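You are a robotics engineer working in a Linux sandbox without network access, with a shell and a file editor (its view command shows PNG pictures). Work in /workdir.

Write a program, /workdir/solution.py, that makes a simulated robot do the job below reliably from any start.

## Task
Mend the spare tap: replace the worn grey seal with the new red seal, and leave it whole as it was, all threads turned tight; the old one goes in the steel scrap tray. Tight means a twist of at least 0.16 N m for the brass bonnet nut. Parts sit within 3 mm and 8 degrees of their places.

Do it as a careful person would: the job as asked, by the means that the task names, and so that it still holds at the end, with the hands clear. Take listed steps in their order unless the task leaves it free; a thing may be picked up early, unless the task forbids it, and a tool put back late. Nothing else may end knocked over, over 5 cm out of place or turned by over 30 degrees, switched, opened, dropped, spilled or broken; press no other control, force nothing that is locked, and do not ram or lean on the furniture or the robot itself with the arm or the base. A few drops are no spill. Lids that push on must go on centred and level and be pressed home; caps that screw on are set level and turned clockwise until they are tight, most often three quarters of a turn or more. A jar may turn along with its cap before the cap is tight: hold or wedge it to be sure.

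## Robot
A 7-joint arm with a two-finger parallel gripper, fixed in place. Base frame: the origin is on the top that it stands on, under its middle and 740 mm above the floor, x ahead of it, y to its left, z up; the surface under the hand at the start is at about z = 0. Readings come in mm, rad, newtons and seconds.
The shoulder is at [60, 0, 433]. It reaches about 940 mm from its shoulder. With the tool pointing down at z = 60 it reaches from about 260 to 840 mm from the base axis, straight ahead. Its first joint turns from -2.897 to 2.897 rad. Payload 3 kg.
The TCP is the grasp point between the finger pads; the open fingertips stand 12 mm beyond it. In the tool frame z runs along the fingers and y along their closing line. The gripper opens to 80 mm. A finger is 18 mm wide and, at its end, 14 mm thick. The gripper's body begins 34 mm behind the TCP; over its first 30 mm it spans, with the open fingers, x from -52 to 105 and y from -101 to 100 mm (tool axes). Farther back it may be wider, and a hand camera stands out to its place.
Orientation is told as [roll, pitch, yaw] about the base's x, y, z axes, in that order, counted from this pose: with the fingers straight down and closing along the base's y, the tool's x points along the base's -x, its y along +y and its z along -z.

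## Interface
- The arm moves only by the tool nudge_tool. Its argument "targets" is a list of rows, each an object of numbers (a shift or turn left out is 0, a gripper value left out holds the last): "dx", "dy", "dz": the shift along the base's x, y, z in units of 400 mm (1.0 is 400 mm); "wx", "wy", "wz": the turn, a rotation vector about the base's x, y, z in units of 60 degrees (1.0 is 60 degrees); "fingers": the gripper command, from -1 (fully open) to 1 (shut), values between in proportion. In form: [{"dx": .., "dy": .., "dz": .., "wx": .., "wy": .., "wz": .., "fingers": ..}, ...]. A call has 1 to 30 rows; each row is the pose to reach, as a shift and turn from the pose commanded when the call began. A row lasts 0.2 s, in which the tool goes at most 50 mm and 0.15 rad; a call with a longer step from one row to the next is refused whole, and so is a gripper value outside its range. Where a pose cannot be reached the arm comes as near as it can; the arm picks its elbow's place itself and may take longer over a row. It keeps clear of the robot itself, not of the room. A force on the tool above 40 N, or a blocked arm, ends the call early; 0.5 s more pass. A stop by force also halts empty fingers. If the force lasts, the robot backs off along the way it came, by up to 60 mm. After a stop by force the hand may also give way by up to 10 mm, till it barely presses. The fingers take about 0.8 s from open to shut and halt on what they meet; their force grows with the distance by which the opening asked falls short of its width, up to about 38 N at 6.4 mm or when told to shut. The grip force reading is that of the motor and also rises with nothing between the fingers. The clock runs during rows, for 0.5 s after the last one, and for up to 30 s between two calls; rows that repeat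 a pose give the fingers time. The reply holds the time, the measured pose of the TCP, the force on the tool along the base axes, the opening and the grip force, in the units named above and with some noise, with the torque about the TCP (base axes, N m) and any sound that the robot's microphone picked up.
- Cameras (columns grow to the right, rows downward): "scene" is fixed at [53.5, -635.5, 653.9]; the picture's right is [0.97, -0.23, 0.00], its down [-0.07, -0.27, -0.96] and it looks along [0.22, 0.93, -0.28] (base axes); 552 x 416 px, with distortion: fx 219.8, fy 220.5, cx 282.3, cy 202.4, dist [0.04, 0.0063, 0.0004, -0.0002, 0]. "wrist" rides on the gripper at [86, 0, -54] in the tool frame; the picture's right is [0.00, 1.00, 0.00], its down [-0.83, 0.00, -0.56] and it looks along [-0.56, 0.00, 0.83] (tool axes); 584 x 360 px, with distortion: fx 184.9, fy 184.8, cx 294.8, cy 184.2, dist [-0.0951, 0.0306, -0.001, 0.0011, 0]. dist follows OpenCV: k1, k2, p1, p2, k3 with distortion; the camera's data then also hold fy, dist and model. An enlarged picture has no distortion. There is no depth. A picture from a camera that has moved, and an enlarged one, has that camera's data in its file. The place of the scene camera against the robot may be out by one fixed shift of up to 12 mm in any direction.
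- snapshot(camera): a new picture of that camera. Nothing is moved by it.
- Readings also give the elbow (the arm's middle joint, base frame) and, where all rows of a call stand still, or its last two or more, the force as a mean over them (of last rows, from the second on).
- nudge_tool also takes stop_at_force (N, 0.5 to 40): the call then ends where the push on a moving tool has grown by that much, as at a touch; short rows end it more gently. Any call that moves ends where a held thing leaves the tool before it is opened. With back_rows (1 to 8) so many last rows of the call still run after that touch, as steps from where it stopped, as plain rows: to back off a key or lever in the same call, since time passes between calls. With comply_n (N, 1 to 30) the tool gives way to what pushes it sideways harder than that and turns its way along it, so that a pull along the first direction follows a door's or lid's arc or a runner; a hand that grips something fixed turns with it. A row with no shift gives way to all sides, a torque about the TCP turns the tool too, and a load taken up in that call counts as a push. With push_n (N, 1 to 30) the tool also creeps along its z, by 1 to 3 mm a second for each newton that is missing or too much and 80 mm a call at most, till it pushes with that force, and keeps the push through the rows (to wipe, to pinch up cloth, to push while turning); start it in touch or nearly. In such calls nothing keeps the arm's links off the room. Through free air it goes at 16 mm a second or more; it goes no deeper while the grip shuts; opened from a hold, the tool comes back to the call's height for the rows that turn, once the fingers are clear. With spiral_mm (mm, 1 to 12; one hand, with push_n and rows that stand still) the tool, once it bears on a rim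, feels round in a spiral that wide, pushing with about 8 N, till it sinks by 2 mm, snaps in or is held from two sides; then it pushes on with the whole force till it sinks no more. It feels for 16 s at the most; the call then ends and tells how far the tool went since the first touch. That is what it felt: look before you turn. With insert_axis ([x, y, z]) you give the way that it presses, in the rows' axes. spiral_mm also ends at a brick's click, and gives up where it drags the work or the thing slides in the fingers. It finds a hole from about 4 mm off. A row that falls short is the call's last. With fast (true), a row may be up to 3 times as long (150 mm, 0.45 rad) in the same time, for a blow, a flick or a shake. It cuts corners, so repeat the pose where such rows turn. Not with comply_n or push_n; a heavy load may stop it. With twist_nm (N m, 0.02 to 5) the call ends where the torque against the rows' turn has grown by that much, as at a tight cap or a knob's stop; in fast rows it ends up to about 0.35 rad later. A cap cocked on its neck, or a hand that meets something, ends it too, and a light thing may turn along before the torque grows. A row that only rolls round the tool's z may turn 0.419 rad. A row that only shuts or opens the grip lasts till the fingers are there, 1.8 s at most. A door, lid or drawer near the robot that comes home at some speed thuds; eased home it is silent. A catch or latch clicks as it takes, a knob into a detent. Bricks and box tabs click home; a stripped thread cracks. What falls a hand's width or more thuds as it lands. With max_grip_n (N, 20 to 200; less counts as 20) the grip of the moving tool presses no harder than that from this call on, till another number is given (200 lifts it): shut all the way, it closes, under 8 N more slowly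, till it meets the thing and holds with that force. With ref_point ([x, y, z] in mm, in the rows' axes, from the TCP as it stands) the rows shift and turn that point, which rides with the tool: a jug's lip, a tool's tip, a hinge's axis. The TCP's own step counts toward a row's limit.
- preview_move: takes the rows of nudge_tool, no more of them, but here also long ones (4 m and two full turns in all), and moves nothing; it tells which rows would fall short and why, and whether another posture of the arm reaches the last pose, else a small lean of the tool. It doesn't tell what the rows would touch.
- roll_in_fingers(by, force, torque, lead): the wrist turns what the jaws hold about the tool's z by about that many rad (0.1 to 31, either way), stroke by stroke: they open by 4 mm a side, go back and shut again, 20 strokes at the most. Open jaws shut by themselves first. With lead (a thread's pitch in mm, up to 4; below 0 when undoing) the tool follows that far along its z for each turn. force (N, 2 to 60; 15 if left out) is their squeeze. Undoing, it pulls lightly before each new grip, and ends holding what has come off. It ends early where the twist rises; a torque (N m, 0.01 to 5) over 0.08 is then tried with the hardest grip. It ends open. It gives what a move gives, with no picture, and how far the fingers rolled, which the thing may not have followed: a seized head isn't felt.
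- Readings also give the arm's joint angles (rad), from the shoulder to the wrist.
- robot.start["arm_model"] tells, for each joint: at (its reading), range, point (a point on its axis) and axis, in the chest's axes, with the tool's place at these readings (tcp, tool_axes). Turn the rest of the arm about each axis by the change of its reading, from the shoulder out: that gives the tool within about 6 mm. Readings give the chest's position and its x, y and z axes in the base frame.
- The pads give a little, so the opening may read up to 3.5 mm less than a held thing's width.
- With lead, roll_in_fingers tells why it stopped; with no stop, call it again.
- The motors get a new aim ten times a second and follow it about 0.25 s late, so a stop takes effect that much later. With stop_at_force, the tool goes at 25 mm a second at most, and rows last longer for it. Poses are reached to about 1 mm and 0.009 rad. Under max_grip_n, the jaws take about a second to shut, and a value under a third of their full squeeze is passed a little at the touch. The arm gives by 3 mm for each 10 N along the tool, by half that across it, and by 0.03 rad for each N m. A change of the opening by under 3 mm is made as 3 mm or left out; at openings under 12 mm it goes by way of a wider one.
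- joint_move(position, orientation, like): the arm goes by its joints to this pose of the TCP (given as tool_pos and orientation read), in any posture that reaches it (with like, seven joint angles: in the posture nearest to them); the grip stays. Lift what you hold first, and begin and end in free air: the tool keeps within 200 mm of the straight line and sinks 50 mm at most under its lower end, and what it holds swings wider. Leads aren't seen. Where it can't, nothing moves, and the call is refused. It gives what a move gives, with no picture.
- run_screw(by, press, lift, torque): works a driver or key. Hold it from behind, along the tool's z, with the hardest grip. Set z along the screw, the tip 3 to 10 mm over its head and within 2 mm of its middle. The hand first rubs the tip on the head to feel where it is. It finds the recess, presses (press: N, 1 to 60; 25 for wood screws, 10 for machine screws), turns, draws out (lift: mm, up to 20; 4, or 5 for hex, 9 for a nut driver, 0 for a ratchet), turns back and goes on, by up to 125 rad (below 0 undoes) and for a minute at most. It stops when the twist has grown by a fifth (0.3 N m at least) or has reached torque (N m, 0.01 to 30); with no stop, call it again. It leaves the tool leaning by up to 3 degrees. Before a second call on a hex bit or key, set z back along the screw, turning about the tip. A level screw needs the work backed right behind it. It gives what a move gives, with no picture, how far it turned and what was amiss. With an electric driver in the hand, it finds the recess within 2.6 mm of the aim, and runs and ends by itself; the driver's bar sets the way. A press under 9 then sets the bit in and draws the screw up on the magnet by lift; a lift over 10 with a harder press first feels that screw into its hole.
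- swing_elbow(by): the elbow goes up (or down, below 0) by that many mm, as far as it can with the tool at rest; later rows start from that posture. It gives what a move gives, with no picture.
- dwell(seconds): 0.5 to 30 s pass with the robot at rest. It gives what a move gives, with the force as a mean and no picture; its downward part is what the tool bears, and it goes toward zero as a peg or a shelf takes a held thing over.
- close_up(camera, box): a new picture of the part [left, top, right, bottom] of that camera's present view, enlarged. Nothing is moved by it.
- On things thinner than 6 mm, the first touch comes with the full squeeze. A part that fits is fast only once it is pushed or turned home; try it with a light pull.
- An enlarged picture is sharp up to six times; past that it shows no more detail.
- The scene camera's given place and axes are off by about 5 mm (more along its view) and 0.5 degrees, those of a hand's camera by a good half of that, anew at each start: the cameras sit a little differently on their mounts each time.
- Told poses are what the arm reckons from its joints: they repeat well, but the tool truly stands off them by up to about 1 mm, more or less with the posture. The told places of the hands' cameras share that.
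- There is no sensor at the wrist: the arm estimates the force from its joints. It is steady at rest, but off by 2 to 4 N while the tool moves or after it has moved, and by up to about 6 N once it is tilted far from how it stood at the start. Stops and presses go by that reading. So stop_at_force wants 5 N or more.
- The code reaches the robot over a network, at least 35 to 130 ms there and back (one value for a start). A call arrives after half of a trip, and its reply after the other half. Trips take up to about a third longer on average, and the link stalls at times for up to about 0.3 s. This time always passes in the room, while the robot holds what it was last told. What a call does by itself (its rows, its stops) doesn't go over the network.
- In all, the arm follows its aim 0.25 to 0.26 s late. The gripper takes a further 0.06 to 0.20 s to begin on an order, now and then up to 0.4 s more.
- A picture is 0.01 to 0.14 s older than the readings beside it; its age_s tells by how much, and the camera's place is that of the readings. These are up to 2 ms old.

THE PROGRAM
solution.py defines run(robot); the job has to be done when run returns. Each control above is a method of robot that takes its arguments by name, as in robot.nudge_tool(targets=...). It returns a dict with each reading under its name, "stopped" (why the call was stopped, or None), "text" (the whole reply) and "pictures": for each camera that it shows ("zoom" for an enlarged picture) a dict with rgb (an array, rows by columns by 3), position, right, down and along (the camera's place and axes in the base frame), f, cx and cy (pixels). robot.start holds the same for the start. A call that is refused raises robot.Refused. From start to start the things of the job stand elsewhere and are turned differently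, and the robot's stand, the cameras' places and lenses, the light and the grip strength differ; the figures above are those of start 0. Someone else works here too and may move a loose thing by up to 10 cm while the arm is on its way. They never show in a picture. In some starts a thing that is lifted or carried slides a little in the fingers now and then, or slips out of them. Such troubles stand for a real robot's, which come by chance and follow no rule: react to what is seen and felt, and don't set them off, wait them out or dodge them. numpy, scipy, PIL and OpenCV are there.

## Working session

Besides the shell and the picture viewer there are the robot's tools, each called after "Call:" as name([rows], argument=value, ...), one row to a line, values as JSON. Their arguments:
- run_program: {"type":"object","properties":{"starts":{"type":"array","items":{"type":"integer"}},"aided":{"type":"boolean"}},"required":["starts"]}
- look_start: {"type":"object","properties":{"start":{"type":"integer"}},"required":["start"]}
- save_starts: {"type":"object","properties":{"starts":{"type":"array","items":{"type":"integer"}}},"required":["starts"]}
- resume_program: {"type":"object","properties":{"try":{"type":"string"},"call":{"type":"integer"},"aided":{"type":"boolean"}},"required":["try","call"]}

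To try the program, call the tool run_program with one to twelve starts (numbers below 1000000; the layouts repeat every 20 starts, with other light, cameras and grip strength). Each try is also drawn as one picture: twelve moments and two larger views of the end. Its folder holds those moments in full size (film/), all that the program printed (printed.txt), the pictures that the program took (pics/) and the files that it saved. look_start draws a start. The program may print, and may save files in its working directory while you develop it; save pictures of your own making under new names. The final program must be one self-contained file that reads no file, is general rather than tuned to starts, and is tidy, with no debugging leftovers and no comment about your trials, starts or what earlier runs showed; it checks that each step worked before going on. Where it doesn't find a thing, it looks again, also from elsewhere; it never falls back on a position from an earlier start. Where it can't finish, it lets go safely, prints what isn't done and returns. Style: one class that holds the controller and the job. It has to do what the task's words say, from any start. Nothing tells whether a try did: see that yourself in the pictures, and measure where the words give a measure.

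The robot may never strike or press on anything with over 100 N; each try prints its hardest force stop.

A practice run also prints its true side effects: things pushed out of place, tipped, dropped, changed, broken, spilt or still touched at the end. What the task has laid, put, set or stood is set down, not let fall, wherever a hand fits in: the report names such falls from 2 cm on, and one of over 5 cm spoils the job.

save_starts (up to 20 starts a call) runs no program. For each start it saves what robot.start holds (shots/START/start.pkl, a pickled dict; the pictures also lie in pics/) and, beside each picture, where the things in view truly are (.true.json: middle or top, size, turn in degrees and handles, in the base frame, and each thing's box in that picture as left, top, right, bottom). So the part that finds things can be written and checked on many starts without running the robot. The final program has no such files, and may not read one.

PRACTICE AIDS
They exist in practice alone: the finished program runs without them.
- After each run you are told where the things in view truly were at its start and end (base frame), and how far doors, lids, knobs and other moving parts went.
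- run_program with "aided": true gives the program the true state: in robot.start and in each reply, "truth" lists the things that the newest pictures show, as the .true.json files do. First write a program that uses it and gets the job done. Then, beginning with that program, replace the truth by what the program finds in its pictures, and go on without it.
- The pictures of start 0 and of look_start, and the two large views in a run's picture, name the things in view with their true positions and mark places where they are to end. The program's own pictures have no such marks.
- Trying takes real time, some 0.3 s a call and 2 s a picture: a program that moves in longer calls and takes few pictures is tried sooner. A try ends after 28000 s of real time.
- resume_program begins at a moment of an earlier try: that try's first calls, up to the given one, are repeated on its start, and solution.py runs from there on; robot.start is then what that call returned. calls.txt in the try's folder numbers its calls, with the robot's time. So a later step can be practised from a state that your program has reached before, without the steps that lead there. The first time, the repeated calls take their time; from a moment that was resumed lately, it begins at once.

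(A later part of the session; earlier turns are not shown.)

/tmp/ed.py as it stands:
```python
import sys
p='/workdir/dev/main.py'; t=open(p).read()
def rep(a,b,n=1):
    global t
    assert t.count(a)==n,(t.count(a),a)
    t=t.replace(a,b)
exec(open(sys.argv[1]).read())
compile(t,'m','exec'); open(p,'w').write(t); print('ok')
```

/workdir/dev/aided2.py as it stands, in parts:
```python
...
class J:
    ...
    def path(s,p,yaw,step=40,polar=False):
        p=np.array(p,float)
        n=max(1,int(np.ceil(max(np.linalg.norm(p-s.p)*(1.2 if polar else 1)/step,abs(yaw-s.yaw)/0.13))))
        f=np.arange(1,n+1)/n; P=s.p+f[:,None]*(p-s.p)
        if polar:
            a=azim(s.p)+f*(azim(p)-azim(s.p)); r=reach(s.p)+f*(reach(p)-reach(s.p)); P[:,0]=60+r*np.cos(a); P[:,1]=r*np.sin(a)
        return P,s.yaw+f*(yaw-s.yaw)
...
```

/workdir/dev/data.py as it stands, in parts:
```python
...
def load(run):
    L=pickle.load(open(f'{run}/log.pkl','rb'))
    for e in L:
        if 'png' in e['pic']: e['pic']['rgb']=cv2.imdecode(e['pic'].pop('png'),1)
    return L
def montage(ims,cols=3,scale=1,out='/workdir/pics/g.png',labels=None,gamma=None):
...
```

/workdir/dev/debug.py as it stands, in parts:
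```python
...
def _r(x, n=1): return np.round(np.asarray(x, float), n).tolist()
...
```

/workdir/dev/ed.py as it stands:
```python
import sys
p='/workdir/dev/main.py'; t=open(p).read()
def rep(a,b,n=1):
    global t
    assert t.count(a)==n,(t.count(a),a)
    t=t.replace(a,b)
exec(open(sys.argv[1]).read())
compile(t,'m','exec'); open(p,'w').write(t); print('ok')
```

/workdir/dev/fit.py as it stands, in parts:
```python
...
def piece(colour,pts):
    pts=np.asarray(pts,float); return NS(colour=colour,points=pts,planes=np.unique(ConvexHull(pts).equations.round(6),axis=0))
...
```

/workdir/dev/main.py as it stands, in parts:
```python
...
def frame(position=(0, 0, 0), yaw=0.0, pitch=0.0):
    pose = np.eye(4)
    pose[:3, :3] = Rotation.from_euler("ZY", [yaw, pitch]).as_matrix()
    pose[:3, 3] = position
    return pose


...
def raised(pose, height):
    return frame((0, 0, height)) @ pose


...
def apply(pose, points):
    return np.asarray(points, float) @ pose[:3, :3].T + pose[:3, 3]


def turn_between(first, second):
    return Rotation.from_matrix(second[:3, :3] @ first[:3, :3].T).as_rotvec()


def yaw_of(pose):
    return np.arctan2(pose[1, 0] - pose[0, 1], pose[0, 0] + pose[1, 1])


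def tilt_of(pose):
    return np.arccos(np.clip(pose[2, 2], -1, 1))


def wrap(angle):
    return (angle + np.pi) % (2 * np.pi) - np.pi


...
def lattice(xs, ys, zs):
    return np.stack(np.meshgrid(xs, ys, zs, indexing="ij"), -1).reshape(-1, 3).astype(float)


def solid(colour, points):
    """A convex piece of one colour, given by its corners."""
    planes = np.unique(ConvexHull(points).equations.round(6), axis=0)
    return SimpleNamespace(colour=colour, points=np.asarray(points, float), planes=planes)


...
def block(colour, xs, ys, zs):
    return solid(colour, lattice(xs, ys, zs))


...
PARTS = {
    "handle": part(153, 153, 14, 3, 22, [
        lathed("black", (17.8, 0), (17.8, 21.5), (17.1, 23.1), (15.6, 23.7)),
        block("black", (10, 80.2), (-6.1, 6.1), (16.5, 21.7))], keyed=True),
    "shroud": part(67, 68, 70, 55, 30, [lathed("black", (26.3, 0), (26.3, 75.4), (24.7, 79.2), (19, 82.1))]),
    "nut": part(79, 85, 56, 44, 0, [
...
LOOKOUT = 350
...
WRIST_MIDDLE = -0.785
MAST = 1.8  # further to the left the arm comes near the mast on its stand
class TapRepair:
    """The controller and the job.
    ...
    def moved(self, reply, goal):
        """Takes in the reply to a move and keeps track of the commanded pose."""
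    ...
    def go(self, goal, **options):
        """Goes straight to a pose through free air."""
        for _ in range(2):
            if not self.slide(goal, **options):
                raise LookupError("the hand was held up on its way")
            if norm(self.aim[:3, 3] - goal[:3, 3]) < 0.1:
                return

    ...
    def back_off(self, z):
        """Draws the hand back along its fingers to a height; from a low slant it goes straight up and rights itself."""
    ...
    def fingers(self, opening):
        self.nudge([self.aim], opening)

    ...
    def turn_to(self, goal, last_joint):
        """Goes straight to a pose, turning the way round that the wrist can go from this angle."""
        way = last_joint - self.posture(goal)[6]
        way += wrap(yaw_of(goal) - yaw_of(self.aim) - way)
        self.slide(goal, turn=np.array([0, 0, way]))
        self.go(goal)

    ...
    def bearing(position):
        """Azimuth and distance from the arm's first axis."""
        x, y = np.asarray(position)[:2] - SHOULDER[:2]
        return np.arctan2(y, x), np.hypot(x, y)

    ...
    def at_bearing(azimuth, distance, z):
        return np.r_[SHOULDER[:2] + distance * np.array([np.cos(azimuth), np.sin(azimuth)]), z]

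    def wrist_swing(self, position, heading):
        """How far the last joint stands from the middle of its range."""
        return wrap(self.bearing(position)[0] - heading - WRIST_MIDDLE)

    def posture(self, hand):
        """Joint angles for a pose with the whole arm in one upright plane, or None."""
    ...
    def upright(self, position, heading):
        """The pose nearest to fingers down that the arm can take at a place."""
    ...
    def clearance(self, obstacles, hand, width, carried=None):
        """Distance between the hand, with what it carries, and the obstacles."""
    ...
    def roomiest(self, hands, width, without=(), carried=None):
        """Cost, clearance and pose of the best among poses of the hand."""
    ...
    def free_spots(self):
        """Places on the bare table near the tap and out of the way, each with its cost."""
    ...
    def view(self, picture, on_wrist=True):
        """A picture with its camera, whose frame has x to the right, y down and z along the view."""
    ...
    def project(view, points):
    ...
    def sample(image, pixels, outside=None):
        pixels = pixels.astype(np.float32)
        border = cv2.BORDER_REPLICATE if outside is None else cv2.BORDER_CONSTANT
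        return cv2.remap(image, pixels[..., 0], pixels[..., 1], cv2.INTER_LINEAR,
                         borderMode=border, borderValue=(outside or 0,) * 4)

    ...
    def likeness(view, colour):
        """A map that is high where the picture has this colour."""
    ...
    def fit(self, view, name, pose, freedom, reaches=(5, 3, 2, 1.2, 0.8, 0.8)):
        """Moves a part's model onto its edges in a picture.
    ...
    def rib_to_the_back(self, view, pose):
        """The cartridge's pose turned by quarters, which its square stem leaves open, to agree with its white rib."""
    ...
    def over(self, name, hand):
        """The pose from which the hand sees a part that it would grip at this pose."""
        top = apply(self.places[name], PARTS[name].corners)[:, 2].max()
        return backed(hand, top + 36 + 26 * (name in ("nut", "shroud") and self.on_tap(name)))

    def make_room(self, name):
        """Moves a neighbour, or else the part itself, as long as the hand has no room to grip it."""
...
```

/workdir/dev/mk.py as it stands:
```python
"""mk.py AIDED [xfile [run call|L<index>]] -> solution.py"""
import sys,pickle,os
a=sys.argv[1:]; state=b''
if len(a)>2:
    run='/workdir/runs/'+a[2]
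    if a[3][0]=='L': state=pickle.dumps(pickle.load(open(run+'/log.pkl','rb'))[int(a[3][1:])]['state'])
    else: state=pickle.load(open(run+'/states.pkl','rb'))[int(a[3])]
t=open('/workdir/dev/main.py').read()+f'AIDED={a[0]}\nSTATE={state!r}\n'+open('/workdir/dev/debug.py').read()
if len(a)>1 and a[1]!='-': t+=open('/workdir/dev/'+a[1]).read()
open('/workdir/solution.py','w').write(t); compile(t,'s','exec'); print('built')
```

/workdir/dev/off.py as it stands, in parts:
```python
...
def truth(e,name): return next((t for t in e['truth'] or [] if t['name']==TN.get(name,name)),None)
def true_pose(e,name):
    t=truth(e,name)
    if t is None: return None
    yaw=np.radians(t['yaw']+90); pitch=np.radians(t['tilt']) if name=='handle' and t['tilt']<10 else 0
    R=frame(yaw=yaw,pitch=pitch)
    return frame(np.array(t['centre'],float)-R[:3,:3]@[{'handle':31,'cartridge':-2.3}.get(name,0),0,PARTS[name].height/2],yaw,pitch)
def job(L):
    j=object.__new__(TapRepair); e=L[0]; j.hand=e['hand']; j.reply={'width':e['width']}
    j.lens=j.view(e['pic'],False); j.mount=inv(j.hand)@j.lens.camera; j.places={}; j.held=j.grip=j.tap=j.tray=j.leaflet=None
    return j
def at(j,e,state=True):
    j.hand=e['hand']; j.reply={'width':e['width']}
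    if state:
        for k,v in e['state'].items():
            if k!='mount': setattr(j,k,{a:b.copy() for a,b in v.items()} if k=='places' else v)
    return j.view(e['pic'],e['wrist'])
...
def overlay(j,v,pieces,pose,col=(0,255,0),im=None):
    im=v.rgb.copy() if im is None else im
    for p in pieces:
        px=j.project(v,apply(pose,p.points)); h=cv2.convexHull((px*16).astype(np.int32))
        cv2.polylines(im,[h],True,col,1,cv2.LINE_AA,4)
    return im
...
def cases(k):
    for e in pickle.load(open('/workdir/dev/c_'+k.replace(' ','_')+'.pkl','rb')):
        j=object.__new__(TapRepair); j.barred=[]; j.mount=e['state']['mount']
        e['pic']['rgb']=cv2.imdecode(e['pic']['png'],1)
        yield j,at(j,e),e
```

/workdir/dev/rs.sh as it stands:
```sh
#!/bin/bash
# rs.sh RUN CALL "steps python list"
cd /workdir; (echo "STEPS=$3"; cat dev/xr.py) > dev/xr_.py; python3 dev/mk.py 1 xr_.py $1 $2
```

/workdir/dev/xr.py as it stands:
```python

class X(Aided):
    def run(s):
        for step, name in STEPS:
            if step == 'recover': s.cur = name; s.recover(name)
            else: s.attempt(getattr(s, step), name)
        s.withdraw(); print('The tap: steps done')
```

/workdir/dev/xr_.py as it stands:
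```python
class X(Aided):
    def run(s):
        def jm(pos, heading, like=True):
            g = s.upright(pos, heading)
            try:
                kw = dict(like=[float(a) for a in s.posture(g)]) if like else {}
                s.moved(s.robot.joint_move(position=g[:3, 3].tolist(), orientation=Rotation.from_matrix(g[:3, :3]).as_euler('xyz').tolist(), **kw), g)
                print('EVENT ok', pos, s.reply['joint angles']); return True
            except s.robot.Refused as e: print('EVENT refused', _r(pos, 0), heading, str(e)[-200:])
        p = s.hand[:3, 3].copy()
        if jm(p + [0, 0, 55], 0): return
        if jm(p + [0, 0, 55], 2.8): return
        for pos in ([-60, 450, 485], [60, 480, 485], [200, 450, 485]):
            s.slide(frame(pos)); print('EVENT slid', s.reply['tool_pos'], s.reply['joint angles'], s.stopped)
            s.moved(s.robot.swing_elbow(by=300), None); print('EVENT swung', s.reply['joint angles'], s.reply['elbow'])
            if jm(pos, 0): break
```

```bash
cd /workdir && grep -n -E "^ *(173|174|175|185|186|190|194)\b" runs/050_start145/calls.txt | cut -c1-400; cat > /tmp/q.py <<'E'
import sys; sys.path.insert(0,'/workdir/dev')
import numpy as np, main as m
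s=m.TapRepair.__new__(m.TapRepair)
for d in (170,190,220,250,280,310,350):
    o=[]
    for z in (13,50,93,140,200,260,350):
        try: h=s.upright(s.at_bearing(0,d,z),0); o.append(round(float(np.arctan2(h[0,2],h[2,2])),2))
        except Exception: o.append(None)
    print(d,o)
import pickle
st=pickle.load(open('/workdir/shots/0/start.pkl','rb'))
for j in st['arm_model']['joints'] if 'joints' in st['arm_model'] else [st['arm_model']]: print(j)
E
./p /tmp/q.py
```

```text
173:173 353.8 s joint_move
174:174 357.4 s nudge_tool
175:175 360.3 s nudge_tool
185:185 370.8 s swing_elbow
186:186 371.5 s nudge_tool
190:190 377.8 s nudge_tool
194:194 381.9 s nudge_tool
170 [0.2, 0.4, 0.55, 0.6, 0.65, 0.65, 0.45]
190 [0.15, 0.3, 0.45, 0.55, 0.6, 0.55, 0.35]
220 [0.1, 0.1, 0.3, 0.4, 0.45, 0.4, 0.25]
250 [0.05, 0.0, 0.15, 0.25, 0.3, 0.3, 0.1]
280 [0.0, 0.0, 0.0, 0.1, 0.2, 0.15, 0.0]
310 [0.0, 0.0, 0.0, 0.0, 0.05, 0.05, 0.0]
350 [0.0, 0.0, 0.0, 0.0, 0.0, 0.0, 0.0]
{'at': [0.84317, -0.66043, 0.01588, 2.64138, 0.01169, 1.16012, 0.85102], 'range': [[-2.86234, 2.86234], [-1.72788, 1.72788], [-2.86234, 2.86234], [0.10472, 3.03687], [-2.86234, 2.86234], [-0.57596, 3.12414], [-3.64774, 2.07694]], 'point': [[60.0, 0.0, 0.0], [60.0, 0.0, 0.0], [-68.9, -144.8, 249.6], [-26.6, -95.2, 300.2], [226.5, 195.0, 222.7], [226.5, 195.0, 222.7], [284.4, 261.3, 115.7]], 'axis': [[0.0, 0.0, 1.0], [-0.7468, 0.6651, 0.0], [-0.408, -0.4581, 0.7897], [-0.755, 0.6557, -0.0097], [0.6042, 0.6898, -0.3988], [-0.752, 0.6592, 0.001], [-0.0005, 0.0009, -1.0]], 'slides': [False, False, False, False, False, False, False], 'tcp': [284.4, 261.3, 15.7], 'tool_axes': [[-1.0, 0.0, 0.0005], [0.0, 1.0, 0.0009], [-0.0005, 0.0009, -1.0]]}
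```

```bash
cd /workdir && cat > dev/xt.py <<'E'

class X(Aided):
    def run(s):
        def tryj(goal):
            angles = Rotation.from_matrix(goal[:3, :3]).as_euler("xyz")
            try:
                s.moved(s.robot.joint_move(position=goal[:3, 3].tolist(), orientation=angles.tolist(), like=[float(a) for a in s.posture(goal)]), goal)
                print('EVENT ok', _r(goal[:3,3],0), s.reply['joint angles'], s.stopped); return True
            except s.robot.Refused as e:
                print('EVENT refused', _r(goal[:3,3],0), str(e)[:200]); return False
        print('EVENT', s.reply['joint angles'])
        s.back_off(120)
        print('EVENT', s.reply['joint angles'])
        az, d = s.bearing(s.aim[:3,3])
        for dd, z in ((0,120),(60,120),(0,220),(100,220),(0,350),(100,350),(200,350),(200,450)):
            if tryj(s.upright(s.at_bearing(az, d+dd, z), yaw_of(s.aim))): break
E
python3 dev/mk.py 1 xt.py 050_start145 183
```

```text
built
```

Call:
resume_program(try="050_start145", call=183, aided=true)

```text
start 145: the program ran to its end; ended at 374 s after 4 calls; force stops 0; side effects: tr seal is still touched; picture: runs/051_start145/film.png
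truly, at the start (base frame, mm): new red seal middle [242.0, -183.0, 5.0], turned 176.0 degrees; black tap handle middle [428.0, -321.0, 163.0], turned -115.0 degrees; black shroud middle [400.0, -308.0, 109.0], turned -115.0 degrees; scrap top [309.0, -376.0, 4.0], turned -88.0 degrees; leaflet middle [407.0, 25.0, 133.0], turned -40.0 degrees
truly, at the end (base frame, mm): new red seal middle [193.0, -185.0, 109.0], turned 172.0 degrees; blue tap cartridge middle [435.0, -445.0, 33.0], turned -29.0 degrees; black tap handle middle [409.0, -534.0, 12.0], turned -115.0 degrees; brass bonnet nut middle [262.0, -505.0, 31.0], turned -114.0 degrees; black shroud middle [186.0, -326.0, 41.0], turned -115.0 degrees; worn grey seal middle [308.0, -375.0, 9.0], turned -69.0 degrees; scrap top [309.0, -376.0, 4.0], turned -88.0 degrees; steel scrap tray middle [309.0, -376.0, 11.0], turned -88.0 degrees; leaflet middle [407.0, 25.0, 133.0], turned -40.0 degrees
EVENT [0.379, 0.927, -0.681, 2.756, 2.025, 0.682, -2.103]
EVENT [0.571, 0.536, -1.012, 2.943, 1.592, 0.501, -1.866]
EVENT ok [194.0, -188.0, 120.0] [-0.941, 0.173, -0.007, 2.997, 0.003, 0.272, -0.808] 
cpu 0
```

```bash
cd /workdir && cat > /tmp/e.py <<'E'
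rep('''    def upright(self, position, heading):
        """The pose nearest to fingers down that the arm can take at a place."""
''','''    def can_leave(self, hand, headroom):
        """Whether the arm can take a pose and draw back from it along the fingers."""
        return bool(self.posture(hand) and self.posture(hand @ frame((0, 0, headroom))))

    def upright(self, position, heading, headroom=0):
        """The pose nearest to fingers down that the arm can take at a place."""
''')
rep('''            if self.posture(hand):
                return hand
        raise RuntimeError("a place is out of the arm's reach")

    def jump(self, goal):
        """Goes to a nearby pose by the joints, which keeps the elbow up."""
        angles = Rotation.from_matrix(goal[:3, :3]).as_euler("xyz")
        try:
            self.moved(self.robot.joint_move(
                position=goal[:3, 3].tolist(), orientation=angles.tolist(),
                like=[float(angle) for angle in self.posture(goal)]), goal)
        except self.robot.Refused:
            self.moved(self.robot.swing_elbow(by=300), None)
            self.turn_to(goal, WRIST_MIDDLE + self.wrist_swing(self.aim[:3, 3], yaw_of(self.aim)))
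        if self.stopped:
            raise LookupError("the arm was held up on its way")

    def travel(self, goal, opening=None):
        """Goes up as far as needed, across and down to a pose in free air."""
        swivel = abs(self.reply["joint angles"][2])
        self.back_off(self.aim[2, 3] + (swivel > 0.3) * min(40 * swivel**2, 55))
        if swivel > 0.3:
            azimuth, distance = self.bearing(self.aim[:3, 3])
            azimuth = min(azimuth, MAST) if self.aim[2, 3] > LOOKOUT else azimuth
            self.jump(self.upright(self.at_bearing(azimuth, distance, self.aim[2, 3]), yaw_of(self.aim)))
        legs''','''            if self.can_leave(hand, headroom):
                return hand
        raise RuntimeError("a place is out of the arm's reach")

    def eased(self, hand):
        """The pose itself if the arm can take it in one plane, else the upright one at its place."""
        return hand if self.posture(hand) else self.upright(hand[:3, 3], yaw_of(hand))

    def jump(self, *goals):
        """Goes by the joints, which keeps the elbow up, to the first of these nearby poses that is not refused."""
        for goal in goals:
            with suppress(self.robot.Refused):
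                self.moved(self.robot.joint_move(
                    position=goal[:3, 3].tolist(),
                    orientation=Rotation.from_matrix(goal[:3, :3]).as_euler("xyz").tolist(),
                    like=[float(angle) for angle in self.posture(goal)]), goal)
                break
        else:
            self.moved(self.robot.swing_elbow(by=300), None)
            self.turn_to(goals[0], WRIST_MIDDLE + self.wrist_swing(self.aim[:3, 3], yaw_of(self.aim)))
        if self.stopped:
            raise LookupError("the arm was held up on its way")

    def straighten(self):
        """Brings the arm back into one upright plane if it has swung its elbow out or turned its wrist over."""
        elbow, _, wrist = np.abs(self.reply["joint angles"][2:5])
        swivel = max(elbow, 0.75 * wrist * (wrist > 0.9))
        self.back_off(self.aim[2, 3] + (swivel > 0.3) * min(40 * swivel**2, max(55, 125 - self.aim[2, 3])))
        if swivel > 0.3:
            (azimuth, distance), z = self.bearing(self.aim[:3, 3]), self.aim[2, 3]
            azimuth = min(azimuth, MAST) if z > LOOKOUT else azimuth
            places = (distance, z), (distance, z + 100), (np.clip(distance, 300, 650), z + 200)
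            self.jump(*[self.upright(self.at_bearing(azimuth, *place), yaw_of(self.aim)) for place in places])

    def travel(self, goal, opening=None):
        """Goes up as far as needed, across and down to a pose in free air."""
        self.straighten()
        legs''')
rep('''            self.go(start, step=12 if self.held else 30)
        for pose in path[16::16]:
            self.jump(pose)
        if not np.allclose(self.aim, end, atol=0.02):
            self.go(end)
        if opening is not None or z > goal[2, 3] + 0.1:
            self.go(goal, step=8, opening=opening)
''','''            self.go(self.eased(start), step=12 if self.held else 30)
        for pose in path[16::16]:
            self.jump(pose)
        if not np.allclose(self.aim, self.eased(end), atol=0.02):
            self.go(self.eased(end))
        if opening is not None or not np.allclose(self.aim, goal, atol=0.02):
            self.go(goal, step=8, opening=opening)
''')
rep('''                hand = self.upright(position, heading)
                for pitch, extra in pitches:
                    leaning = hand @ frame(pitch=pitch)
                    if not pitch or self.posture(leaning) and self.posture(leaning @ frame((0, 0, 80))):
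''','''                hand = self.upright(position, heading, headroom=45)
                for pitch, extra in pitches:
                    leaning = hand @ frame(pitch=pitch)
                    if not pitch or self.can_leave(leaning, 80):
''')
rep('''        _, pitch, z = min(choices)
        turn = np.pi * (0.8 < wrap(slant + pitch) < 2.4)
        hands = [(cost, frame(spot + [0, 0, z], self.bearing(spot)[0] + turn, pitch)) for cost, spot in self.free_spots()]
        hands = [(cost, hand) for cost, hand in hands
                 if self.posture(hand) and self.posture(raised(hand @ frame((0, 0, 35)), 140 - z))]
        _, room, hand = self.roomiest(hands, 80, carried=name)
''','''        _, pitch, z = min(choices)
        tilt, obstacles, hands = wrap(slant + pitch), self.obstacles(), []
        for cost, spot in self.free_spots():
            for heading in self.bearing(spot)[0] + np.array([0, np.pi])[:1 + (pitch < 0.5)]:
                hand = frame(spot + [0, 0, z], heading, pitch)
                anew = frame(spot + [0, 0, 17], heading + np.pi * (tilt > 0), BACK_LEAN)
                if self.posture(hand) and self.posture(raised(hand @ frame((0, 0, 35)), 140 - z)):
                    handy = abs(tilt) < tipping or self.can_leave(anew, 80) and self.clearance(obstacles, anew, 80) > 10
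                    hands.append((cost + 50 * (not handy), hand))
        _, room, hand = self.roomiest(hands, 80, carried=name)
''')
rep("pitches = [(-0.35, 0), (0, 40), (0.35, 45), (0.7, 70)]","pitches = [(BACK_LEAN, 0), (0, 40), (0.35, 45), (0.7, 70)]")
rep("for pitch in np.arange(-0.35, 1.25, 0.05):","for pitch in np.arange(BACK_LEAN, 1.25, 0.05):")
rep('''WRIST_MIDDLE = -0.785
''','''WRIST_MIDDLE = -0.785
BACK_LEAN = -0.35  # with more the wrist camera meets the table
''')
E
python3 dev/ed.py /tmp/e.py && dev/rs.sh 050_start141 215 "[('recover','cartridge'),('put_on','cartridge')]"
```

```text
ok
built
```

Call:
resume_program(try="050_start141", call=215, aided=true)

```text
start 141: the program ran to its end; ended at 609 s after 103 calls; force stops 0; side effects: none; picture: runs/052_start141/film.png
truly, at the start (base frame, mm): new red seal middle [598.0, 388.0, 5.0], turned 68.0 degrees; black tap handle middle [492.0, 244.0, 163.0], turned 155.0 degrees; black shroud middle [506.0, 272.0, 109.0], turned 155.0 degrees; scrap top [682.0, 463.0, 4.0], turned -135.0 degrees
truly, at the end (base frame, mm): new red seal middle [506.0, 273.0, 97.0], turned 148.0 degrees; blue tap cartridge middle [506.0, 273.0, 134.0], turned 157.0 degrees; black tap handle middle [295.0, 306.0, 12.0], turned 121.0 degrees; brass bonnet nut middle [425.0, -33.0, 31.0], turned 156.0 degrees; black shroud middle [424.0, 444.0, 41.0], turned 155.0 degrees; worn grey seal middle [684.0, 464.0, 9.0], turned 138.0 degrees; scrap top [682.0, 463.0, 4.0], turned -135.0 degrees; leaflet middle [805.0, 255.0, 133.0], turned -119.0 degrees; steel scrap tray middle [682.0, 463.0, 11.0], turned -135.0 degrees
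EVENT recognise cartridge [304.0, 143.0, 15.0] 0.98 ([293.0, 135.0, 10.0], 'yaw', -104, 'tilt', 90) ([292.0, 134.0, 13.0], -59.0, 90)
EVENT recognise cartridge [213.0, 389.0, 15.0] 0.94 ([221.0, 408.0, 33.0], 'yaw', -159, 'tilt', 0) ([222.0, 407.0, 33.0], 24.0, 0)
EVENT #50 516s ('the hand was held up on its way') hand [221.0, 408.0, 101.0] w 49.8 <- put_on/fetch/pick/reach_for/go
EVENT recognise cartridge [220.0, 408.0, 15.0] 0.95 ([221.0, 409.0, 33.0], 'yaw', 23, 'tilt', 0) ([222.0, 407.0, 33.0], 24.0, 0)
The tap: steps done
cpu 8
```

```bash
cd /workdir && awk -F'[# ]' '/^#/{n=$2} n>=18 && n<=56' runs/052_start141/trace.txt | cut -c1-260 | grep -v "fit cartridge match 0.[0-7]" | head -60
```

```text
#18 455 put_on/fetch/pick/close_on/fingers [296.1, 137.8, 16.2] F [-1.0, 0.0, 0.3] w 26.7 34.2 q [-0.01, -0.01, -0.01]
#19 456 put_on/fetch/pick/back_off/slide [296.0, 137.7, 30.8] F [-1.7, 0.1, -0.6] w 27.6 0.0 q [-0.01, -0.01, -0.01]
   fit cartridge match 0.90 at [321.4, 153.0, 13.4] rel [29.7, -0.2, -17.4] rot [-90.2, -44.1] | err [31.0, 1.7, 33.0] yaw -45.3 truetilt 90
#21 458 put_on/fetch/set_down/tumble/travel/go/slide [295.7, 137.5, 119.9] F [0.4, 0.6, -1.8] w 24.6 34.0 q [-0.02, -0.01, -0.01]
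#22 460 put_on/fetch/set_down/tumble/travel/jump [290.8, 267.6, 120.2] F [-1.2, -0.5, -1.0] w 24.6 33.5 q [0.02, -0.07, 0.04]
#23 461 put_on/fetch/set_down/tumble/travel/jump [219.1, 404.0, 119.6] F [-0.3, -0.4, -0.6] w 24.6 34.1 q [0.01, -0.02, 0.01]
#24 465 put_on/fetch/set_down/tumble/go/slide [218.8, 404.7, 119.7] F [2.6, 2.3, -2.2] w 24.6 33.8 q [0.03, -0.02, 0.01]
#25 467 put_on/fetch/set_down/tumble/go/slide [219.2, 404.2, 53.1] F [0.9, 2.6, -0.6] w 24.6 34.0 q [0.01, -0.01, 0.01]
#26 468 put_on/fetch/set_down/tumble/lower/slide [219.3, 404.2, 43.1] F [3.0, 2.9, 0.4] w 24.6 33.6 q [0.01, -0.01, 0.01]
#27 470 put_on/fetch/set_down/tumble/lower/slide [219.3, 404.2, 39.8] F [2.3, 4.2, 0.5] w 24.6 33.6 q [0.01, -0.01, 0.01]
#28 471 put_on/fetch/set_down/tumble/release/fingers [219.3, 404.2, 39.7] F [2.3, 4.2, 0.9] w 49.8 0.1 q [0.01, -0.01, 0.01]
#29 473 put_on/fetch/set_down/tumble/release/back_off/slide [230.5, 434.3, 52.5] F [0.7, 1.5, -0.3] w 49.8 0.0 q [0.02, -0.01, 0.01]
#30 475 put_on/fetch/set_down/tumble/release/back_off/slide [225.4, 420.5, 139.9] F [1.8, 3.5, -0.9] w 49.8 0.2 q [0.03, -0.02, 0.01]
#31 478 put_on/fetch/set_down/tumble/release/back_off/go/slide [225.3, 420.8, 140.4] F [-1.2, 0.0, -0.4] w 49.8 0.0 q [0.02, -0.04, 0.03]
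#32 480 put_on/fetch/set_down/tumble/find_again/fingers [225.3, 420.8, 140.3] F [-1.4, 0.2, -0.5] w 79.8 0.2 q [0.02, -0.04, 0.02]
#33 482 put_on/fetch/set_down/tumble/find_again/recognise/travel/jump [213.1, 389.1, 140.0] F [-0.5, 0.3, -1.4] w 79.8 0.0 q [-0.0, -0.0, 1.08]
EVENT recognise cartridge [213.0, 389.0, 15.0] 0.94 ([221.0, 408.0, 33.0], 'yaw', -159, 'tilt', 0) ([222.0, 407.0, 33.0], 24.0, 0)
#35 491 put_on/fetch/pick/reach_for/travel/jump [220.5, 407.9, 139.6] F [-0.4, 0.4, -0.6] w 79.8 0.1 q [0.06, -0.1, -3.31]
#36 492 put_on/fetch/pick/reach_for/travel/go/slide [220.9, 408.5, 101.0] F [-1.2, 0.4, 0.1] w 49.8 0.1 q [0.04, -0.14, -3.28]
   fit cartridge match 0.93 at [220.2, 408.1, 0.0] rel [0.5, -0.8, -101.0] rot [24.6, 0.0] | err [1.1, -0.7, -0.4] yaw 172.8 truetilt 0
#38 500 put_on/fetch/pick/reach_for/travel/jump [219.9, 408.2, 101.2] F [-1.1, 0.1, -1.0] w 49.8 0.1 q [-0.01, 0.03, 1.38]
#39 500 put_on/fetch/pick/reach_for/travel/go/slide [219.9, 408.3, 101.2] F [-1.0, -0.1, -1.0] w 49.8 0.0 q [-0.01, 0.03, 1.38]
   fit cartridge match 0.91 at [220.9, 408.1, 0.0] rel [0.8, 0.0, -101.2] rot [26.5, 0.1] | err [0.0, -1.0, -0.4] yaw -99.0 truetilt 0
#41 503 put_on/fetch/pick/reach_for/travel/jump [221.2, 408.1, 100.6] F [-1.8, 0.8, -1.0] w 49.8 0.0 q [0.01, -0.03, -0.12]
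#42 504 put_on/fetch/pick/reach_for/travel/go/slide [221.1, 408.1, 100.6] F [-1.7, 0.9, -1.0] w 49.8 0.1 q [0.01, -0.03, -0.12]
   fit cartridge match 0.83 at [220.4, 408.7, 0.0] rel [0.3, 0.6, -100.6] rot [27.6, 0.1] | err [-0.6, 0.5, -0.4] yaw -10.0 truetilt 0
#44 507 put_on/fetch/pick/reach_for/travel/jump [220.3, 408.5, 100.8] F [-1.0, 0.5, -0.2] w 49.8 0.2 q [0.0, -0.01, -1.68]
#45 508 put_on/fetch/pick/reach_for/travel/go/slide [220.2, 408.5, 100.8] F [-1.1, 0.3, -0.3] w 49.8 0.1 q [0.0, -0.01, -1.68]
   fit cartridge match 0.82 at [220.0, 408.2, 0.0] rel [0.1, 0.1, -100.8] rot [28.1, 0.1] | err [0.8, 1.1, -0.4] yaw 79.2 truetilt 0
#47 511 put_on/fetch/pick/reach_for/travel/jump [220.1, 408.0, 101.1] F [-1.1, 0.5, -0.4] w 49.8 0.1 q [0.03, -0.11, -3.16]
#48 512 put_on/fetch/pick/reach_for/travel/go/slide [220.0, 408.1, 101.0] F [-1.1, 0.5, -0.3] w 49.8 0.0 q [0.03, -0.11, -3.16]
   fit cartridge match 0.90 at [220.2, 407.7, 0.0] rel [0.5, 0.0, -101.0] rot [27.9, -0.0] | err [1.6, -0.5, -0.4] yaw 168.3 truetilt 0
#50 516 put_on/fetch/pick/reach_for/go/slide [220.9, 408.0, 101.2] F [-0.7, 0.8, -1.2] w 49.8 0.1 q [1.06, -1.53, -3.64] out of reach, approached as far as the arm can: row 15 (row 15: joint 7 at its end (1 is at the shoulder); short by 0.0 mm and 0.105 rad)
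EVENT #50 516s ('the hand was held up on its way') hand [221.0, 408.0, 101.0] w 49.8 <- put_on/fetch/pick/reach_for/go
Trying again: the hand was held up on its way.
#51 517 recover/fingers [220.8, 408.2, 101.2] F [-1.4, 1.0, -0.3] w 49.8 0.0 q [1.06, -1.53, -3.64]
#52 517 recover/back_off/slide [219.9, 407.8, 109.3] F [-1.2, -0.3, -2.5] w 49.8 0.0 q [1.14, -1.58, -3.64] out of reach, approached as far as the arm can: row 1 (row 1: joint 7 at its end (1 is at the shoulder); short by 5.0 mm and 0.0 rad)
#53 518 recover/find_part/search_grounds/look_round/travel/straighten/back_off/slide [219.8, 408.2, 115.4] F [-0.5, -0.3, -1.1] w 49.8 0.1 q [1.14, -1.54, -3.65] out of reach, approached as far as the arm can: row 1 (row 1: joint 7 at its end (1 is at the shou
#54 526 recover/find_part/search_grounds/look_round/travel/straighten/jump [219.8, 409.0, 115.5] F [-0.9, 0.0, -1.5] w 49.8 0.1 q [0.0, 0.02, 1.67]
#55 528 recover/find_part/search_grounds/look_round/travel/go/slide [220.3, 407.6, 349.9] F [-1.2, 0.9, -0.5] w 49.8 0.0 q [0.02, 0.01, 1.68]
#56 530 recover/find_part/search_grounds/look_round/travel/jump [220.0, 407.9, 349.5] F [-2.1, -1.1, -0.5] w 49.8 0.0 q [-0.04, -0.01, 0.79]
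```

```bash
cd /workdir && cat dev/off.py | head -60; cat dev/show.py | head -30
```

```text
"""offline replay helpers"""
import sys; sys.path.insert(0,'/workdir/dev')
import importlib, main as M
from main import *
from data import load, montage
TN = {"handle": "black tap handle", "shroud": "black shroud", "nut": "brass bonnet nut", "cartridge": "blue tap cartridge", "old seal": "worn grey seal", "new seal": "new red seal"}
def r(x,n=1): return np.round(np.asarray(x,float),n).tolist()
def truth(e,name): return next((t for t in e['truth'] or [] if t['name']==TN.get(name,name)),None)
def true_pose(e,name):
    t=truth(e,name)
    if t is None: return None
    yaw=np.radians(t['yaw']+90); pitch=np.radians(t['tilt']) if name=='handle' and t['tilt']<10 else 0
    R=frame(yaw=yaw,pitch=pitch)
    return frame(np.array(t['centre'],float)-R[:3,:3]@[{'handle':31,'cartridge':-2.3}.get(name,0),0,PARTS[name].height/2],yaw,pitch)
def job(L):
    j=object.__new__(TapRepair); e=L[0]; j.hand=e['hand']; j.reply={'width':e['width']}
    j.lens=j.view(e['pic'],False); j.mount=inv(j.hand)@j.lens.camera; j.places={}; j.held=j.grip=j.tap=j.tray=j.leaflet=None
    return j
def at(j,e,state=True):
    j.hand=e['hand']; j.reply={'width':e['width']}
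    if state:
        for k,v in e['state'].items():
            if k!='mount': setattr(j,k,{a:b.copy() for a,b in v.items()} if k=='places' else v)
    return j.view(e['pic'],e['wrist'])
def recal(j,L):
    S=[]; 
    for e in L:
        if e['tag']=='survey' and 'dist' not in e['pic']:
            v=at(j,e); d=j.find_dots(v,np.r_[j.tap[:2,3],177.5],20)
            if d is not None: S.append((v,d))
    j.calibrate(S); return S
def overlay(j,v,pieces,pose,col=(0,255,0),im=None):
    im=v.rgb.copy() if im is None else im
    for p in pieces:
        px=j.project(v,apply(pose,p.points)); h=cv2.convexHull((px*16).astype(np.int32))
        cv2.polylines(im,[h],True,col,1,cv2.LINE_AA,4)
    return im
import pickle
def cases(k):
    for e in pickle.load(open('/workdir/dev/c_'+k.replace(' ','_')+'.pkl','rb')):
        j=object.__new__(TapRepair); j.barred=[]; j.mount=e['state']['mount']
        e['pic']['rgb']=cv2.imdecode(e['pic']['png'],1)
        yield j,at(j,e),e
from off import *
import sys,re
ims=[];lab=[]
L=load('/workdir/runs/'+sys.argv[1]); j=job(L)
for i,e in enumerate(L):
    if re.search(sys.argv[2],f"{e['name']} {e['tag']}"):
        j.mount=e['state']['mount']; v=at(j,e); im=v.rgb
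        if e.get('fits') and not e['tag'].endswith('recognise'): im=overlay(j,v,PARTS[e['name']].pieces,e['fits'][-1][1])
        elif e['tag'].endswith('recognise') and i+1<len(L) and e['name'] in L[i+1]['state']['places']: im=overlay(j,v,PARTS[e['name']].pieces,L[i+1]['state']['places'][e['name']])
        ims.append(im); lab.append(f"{e['call']} {e['tag'][-12:]}")
montage(ims[:int(sys.argv[5]) if len(sys.argv)>5 else 99],int(sys.argv[3]),float(sys.argv[4]),labels=lab,gamma=0.7)
```

```bash
cd /workdir && ./p dev/show.py 052_start141 "cartridge.*(measure)" 3 0.8 6; grep -n "def montage" -A12 dev/data.py
```

```text
7:def montage(ims,cols=3,scale=1,out='/workdir/pics/g.png',labels=None,gamma=None):
8-    o=[]
9-    for i,im in enumerate(ims):
10-        im=np.asarray(im)
11-        if im.dtype!=np.uint8: im=np.clip(im,0,255).astype(np.uint8)
12-        if im.ndim==2: im=np.dstack([im]*3)
13-        im=im[...,::-1].copy()
14-        if gamma: im=np.clip(255*(im/255.)**gamma,0,255).astype(np.uint8)
15-        if scale!=1: im=cv2.resize(im,None,fx=scale,fy=scale,interpolation=cv2.INTER_AREA if scale<1 else cv2.INTER_CUBIC)
16-        if labels: cv2.putText(im,str(labels[i]),(3,13),0,0.45,(0,255,255),1)
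17-        o.append(im)
18-    h=max(i.shape[0] for i in o); w=max(i.shape[1] for i in o)
19-    o=[cv2.copyMakeBorder(i,0,h-i.shape[0],0,w-i.shape[1],0) for i in o]
```

View /workdir/pics/g.png

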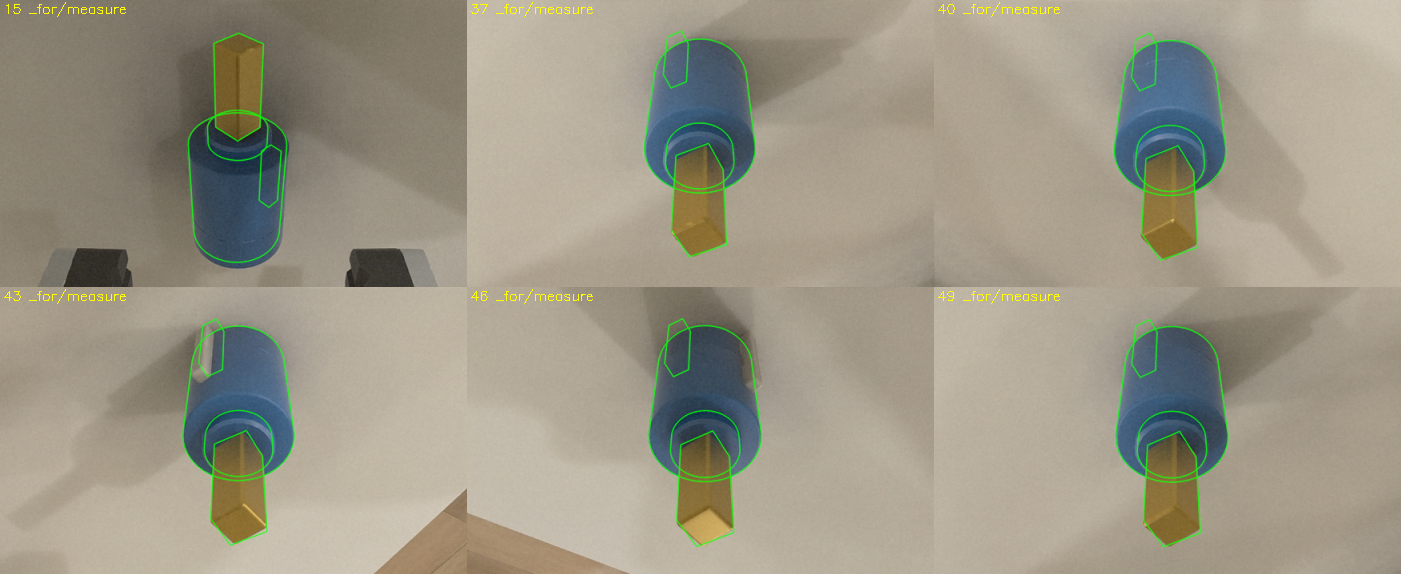

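```bash
cd /workdir && cat > /tmp/e.py <<'E'
rep('''        """The cartridge's pose turned by quarters, which its square stem leaves open, to agree with its white rib."""
        turned = [pose @ frame(yaw=quarter * np.pi / 2) for quarter in range(4)]
        contrasts = []
''','''        """The cartridge's pose turned to agree with its white rib, or else so that the rib is on a hidden side."""
        turned = [pose @ frame(yaw=step * np.pi / 16) for step in range(32)]
        contrasts = []
''')
rep('''        self.contrasts = contrasts
        if np.nanmax(contrasts) > 0.1:
            return turned[np.nanargmax(contrasts)]
        return turned[0 if np.isnan(contrasts[0]) else 1]
''','''        if np.nanmax(contrasts) > 0.1 and not contrasts[0] > 0.6 * np.nanmax(contrasts):
            return self.fit(view, "cartridge", turned[np.nanargmax(contrasts)], (0, 1, 5))[0]
        return turned[8 if contrasts[0] <= 0.06 else 0]
''')
rep('''        for _ in range(5):
            self.make_room(name)''','''        for _ in range(7):
            self.make_room(name)''')
rep('''norm(turn_between(seen_from, hand)) < 0.35:
                break
''','''norm(turn_between(seen_from, hand)) < 0.35:
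                break
        else:
            raise LookupError(f"the {name} could not be measured")
''')
E
python3 dev/ed.py /tmp/e.py && cat > /tmp/q.py <<'E'
from off import *
L=load('/workdir/runs/052_start141'); j=job(L); j.barred=[]
for e in L:
    if e['name']=='cartridge' and e['tag'].endswith('measure') and e.get('fits') and tilt_of(e['fits'][-1][1])<0.2 and e['fits'][-1][1][2,3]<20:
        j.mount=e['state']['mount']; v=at(j,e); T=true_pose(e,'cartridge'); p=e['fits'][-1][1]
        q=j.rib_to_the_back(v,p); print(e['call'], round(np.degrees(wrap(yaw_of(p)-yaw_of(T)))), round(np.degrees(wrap(yaw_of(q)-yaw_of(T))),1))
n=0;ch=[]
for j,v,e in cases('cartridge'):
    if e['tag'].endswith('measure') and e.get('fits') and truth(e,'cartridge') and truth(e,'cartridge')['tilt']<5 and e['fits'][-1][1][2,3]<20 and e['fits'][-1][2]>0.6:
        T=true_pose(e,'cartridge'); p=e['fits'][-1][1]; q=j.rib_to_the_back(v,p); n+=1
        a,b=round(np.degrees(wrap(yaw_of(p)-yaw_of(T)))), round(np.degrees(wrap(yaw_of(q)-yaw_of(T))))
        if a!=b or abs(b)>5: ch.append((a,b))
print(n,ch)
E
cp /tmp/q.py dev/q.py; ./p dev/q.py
```

```text
ok
37 173 -97.2
40 -99 171.1
43 -10 -10.0
46 79 -11.0
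49 168 -101.7
66 -3 -2.9
85 [(90, 89), (177, 87), (-97, -7), (-91, -1)]
```

```bash
cd /workdir && cat > dev/q.py <<'E'
from off import *
def con(self,view,pose):
    o=[]
    for p in [pose @ frame(yaw=step * np.pi / 16) for step in range(32)]:
            x, y, _ = apply(inv(p), view.camera[:3, 3])
            stripes = np.array([[[-13.8 * np.cos(turn), 13.8 * np.sin(turn), z] for z in range(4, 18, 2)] for turn in (0, -0.55, 0.55)])
            rib, *sides = self.sample(self.likeness(view, "white"), self.project(view, apply(p, stripes))).mean(1)
            o.append(rib - min(sides) if -x > 0.7 * abs(y) else np.nan)
    return {k:round(float(c),2) for k,c in enumerate(o) if c==c}
L=load('/workdir/runs/052_start141'); j=job(L); j.barred=[]
for e in L:
    if e['name']=='cartridge' and e['tag'].endswith('measure') and e.get('fits') and tilt_of(e['fits'][-1][1])<0.2 and e['fits'][-1][1][2,3]<20:
        j.mount=e['state']['mount']; v=at(j,e); T=true_pose(e,'cartridge'); p=e['fits'][-1][1]
        print(e['call'], con(j,v,p))
        if e['call'] in (43,46):
            for d in (-0.2,0,0.2):
                q,m=j.fit(v,'cartridge',T@frame(yaw=d),(0,1,5)); print('  ',d,round(np.degrees(wrap(yaw_of(q)-yaw_of(T))),1),round(m,2))
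ims=[]
for j,v,e in cases('cartridge'):
    if e['tag'].endswith('measure') and e.get('fits') and truth(e,'cartridge') and truth(e,'cartridge')['tilt']<5 and e['fits'][-1][1][2,3]<20 and e['fits'][-1][2]>0.6:
        T=true_pose(e,'cartridge'); p=e['fits'][-1][1]; q=j.rib_to_the_back(v,p)
        a,b=round(np.degrees(wrap(yaw_of(p)-yaw_of(T)))), round(np.degrees(wrap(yaw_of(q)-yaw_of(T))))
        if a==90: print(con(j,v,p)); ims.append(overlay(j,v,PARTS['cartridge'].pieces,q))
j=job(L); j.barred=[]
for e in L:
    if e['call']==43:
        j.mount=e['state']['mount']; v=at(j,e); T=true_pose(e,'cartridge'); p=e['fits'][-1][1]; ims+=[overlay(j,v,PARTS['cartridge'].pieces,frame(p[:3,3],yaw_of(T)))]
montage(ims,2,1.3,gamma=0.7)
E
./p dev/q.py
```

```text
37 {0: -0.01, 1: 0.01, 2: 0.05, 25: 0.08, 26: 0.04, 27: 0.02, 28: 0.02, 29: 0.02, 30: -0.0, 31: -0.02}
40 {0: 0.02, 1: 0.04, 2: 0.07, 25: 0.1, 26: 0.07, 27: 0.03, 28: 0.0, 29: -0.01, 30: -0.03, 31: 0.0}
43 {0: 0.09, 1: 0.21, 2: 0.2, 25: 0.05, 26: 0.02, 27: -0.01, 28: -0.03, 29: -0.01, 30: 0.01, 31: 0.04}
   -0.2 -10.4 0.83
   0 -10.5 0.82
   0.2 2.6 0.94
46 {0: 0.03, 1: 0.05, 2: 0.06, 25: 0.19, 26: 0.1, 27: 0.04, 28: 0.01, 29: -0.02, 30: -0.03, 31: -0.0}
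   -0.2 -11.9 0.95
   0 -11.9 0.95
   0.2 6.0 0.94
49 {0: -0.01, 1: 0.01, 2: 0.04, 25: 0.09, 26: 0.04, 27: 0.02, 28: 0.01, 29: 0.01, 30: -0.01, 31: -0.01}
66 {0: 0.2, 1: 0.22, 2: 0.15, 25: 0.05, 26: 0.02, 27: -0.01, 28: -0.04, 29: -0.01, 30: 0.02, 31: 0.05}
{0: 0.08, 1: 0.18, 2: 0.24, 3: 0.19, 4: 0.09, 27: 0.18, 28: 0.2, 29: 0.14, 30: 0.11, 31: 0.06}
```

View /workdir/pics/g.png

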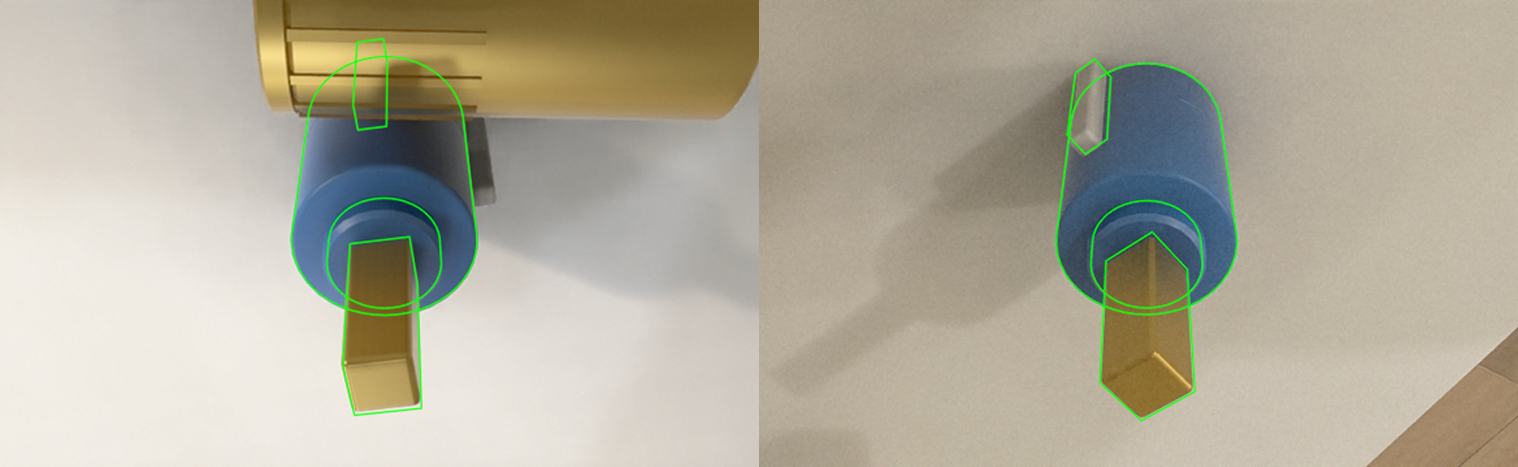

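```bash
cd /workdir && cat > dev/q.py <<'E'
from off import *
def con(self,view,pose):
    o=[]
    for p in [pose @ frame(yaw=step * np.pi / 16) for step in range(32)]:
            x, y, _ = apply(inv(p), view.camera[:3, 3])
            stripes = np.array([[[-13.8 * np.cos(turn), 13.8 * np.sin(turn), z] for z in range(4, 18, 2)] for turn in (0, -0.55, 0.55)])
            rib, *sides = self.sample(self.likeness(view, "white"), self.project(view, apply(p, stripes))).mean(1)
            o.append(rib - min(sides) if -x > 0.7 * abs(y) else np.nan)
    return np.array(o)
C=[]
for j,v,e in cases('cartridge'):
    if e['tag'].endswith('measure') and e.get('fits') and truth(e,'cartridge') and truth(e,'cartridge')['tilt']<5 and e['fits'][-1][1][2,3]<20 and e['fits'][-1][2]>0.6:
        C.append((j,v,e))
L=load('/workdir/runs/052_start141')
for e in L:
    if e['name']=='cartridge' and e['tag'].endswith('measure') and e.get('fits') and tilt_of(e['fits'][-1][1])<0.2 and e['fits'][-1][1][2,3]<20:
        j=job(L); j.barred=[]; j.mount=e['state']['mount']; C.append((j,at(j,e),e))
c0=[];oth=[]
for j,v,e in C:
    T=true_pose(e,'cartridge'); p=frame(e['fits'][-1][1][:3,3],yaw_of(T)); c=con(j,v,p); c0.append(c[0]); oth.append(np.nanmax(c[5:28]) if np.isfinite(c[5:28]).any() else np.nan)
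print('rib',np.round(np.sort(c0)[:12],2),'other',np.round(np.sort(np.nan_to_num(oth))[-12:],2))
for a,b in ((4.3,4.3),(4.3,3.6),(4.2,3.6),(4.3,3.9),(4.2,3.9),(4.1,3.7),(4.4,3.4)):
    PARTS['cartridge'].pieces[2]=solid('brass',np.vstack([lattice((-a,a),(-b,b),(39.8,65.2)),lattice((-b,b),(-a,a),(39.8,65.2))]))
    E=[];Mx=[]
    for j,v,e in C:
        T=true_pose(e,'cartridge')
        for d in (-0.15,0.15):
            q,m=j.fit(v,'cartridge',frame(e['fits'][-1][1][:3,3],yaw_of(T)+d),(0,1,5)); E.append(np.degrees(wrap(yaw_of(q)-yaw_of(T)))); Mx.append(m)
    E=np.abs(E); print(a,b,'rms',np.sqrt(np.mean(E**2)).round(2),'p50',np.median(E).round(1),'top',np.sort(E)[-6:].round(1),'match',np.mean(Mx).round(3))
E
./p dev/q.py
```

```text
rib [0.15 0.15 0.15 0.17 0.17 0.17 0.17 0.17 0.17 0.18 0.18 0.18] other [0.07 0.08 0.08 0.08 0.08 0.08 0.09 0.09 0.1  0.1  0.12 0.23]
4.3 4.3 rms 2.28 p50 0.4 top [ 8.2  8.7  9.1 10.  11.  11.8] match 0.963
4.3 3.6 rms 0.96 p50 0.4 top [2.7 2.8 2.9 2.9 3.4 3.4] match 0.968
4.2 3.6 rms 1.06 p50 0.3 top [3.  3.  3.2 3.2 4.8 4.8] match 0.966
4.3 3.9 rms 1.04 p50 0.4 top [2.7 3.  3.  3.6 3.8 4.2] match 0.968
4.2 3.9 rms 0.8 p50 0.3 top [1.8 1.8 2.6 2.6 3.2 3.2] match 0.968
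4.1 3.7 rms 1.27 p50 0.3 top [3.1 3.1 3.2 3.2 6.  6. ] match 0.963
4.4 3.4 rms 1.29 p50 0.4 top [3.6 3.7 3.7 4.6 5.  7.3] match 0.966
```

```bash
cd /workdir && cat > /tmp/e.py <<'E'
rep('''        block("brass", (-4.3, 4.3), (-4.3, 4.3), (39.8, 65.2)),
''','''        solid("brass", np.vstack([lattice((-x, x), (-y, y), (39.8, 65.2)) for x, y in ((4.2, 3.9), (3.9, 4.2))])),
''')
rep("if len(piece.points) > 8 else","if len(piece.points) > 16 else")
rep('''        if np.nanmax(contrasts) > 0.1 and not contrasts[0] > 0.6 * np.nanmax(contrasts):
            return self.fit(view, "cartridge", turned[np.nanargmax(contrasts)], (0, 1, 5))[0]
        return turned[8 if contrasts[0] <= 0.06 else 0]
''','''        if np.nanmax(contrasts) > 0.13 and not contrasts[0] > 0.6 * np.nanmax(contrasts):
            return self.fit(view, "cartridge", turned[np.nanargmax(contrasts)], (0, 1, 5))[0]
        return turned[8 if contrasts[0] < 0.075 else 0]
''')
E
python3 dev/ed.py /tmp/e.py && dev/rs.sh 050_start145 171 "[('recover','new seal'),('put_on','new seal')]"
```

```text
ok
built
```

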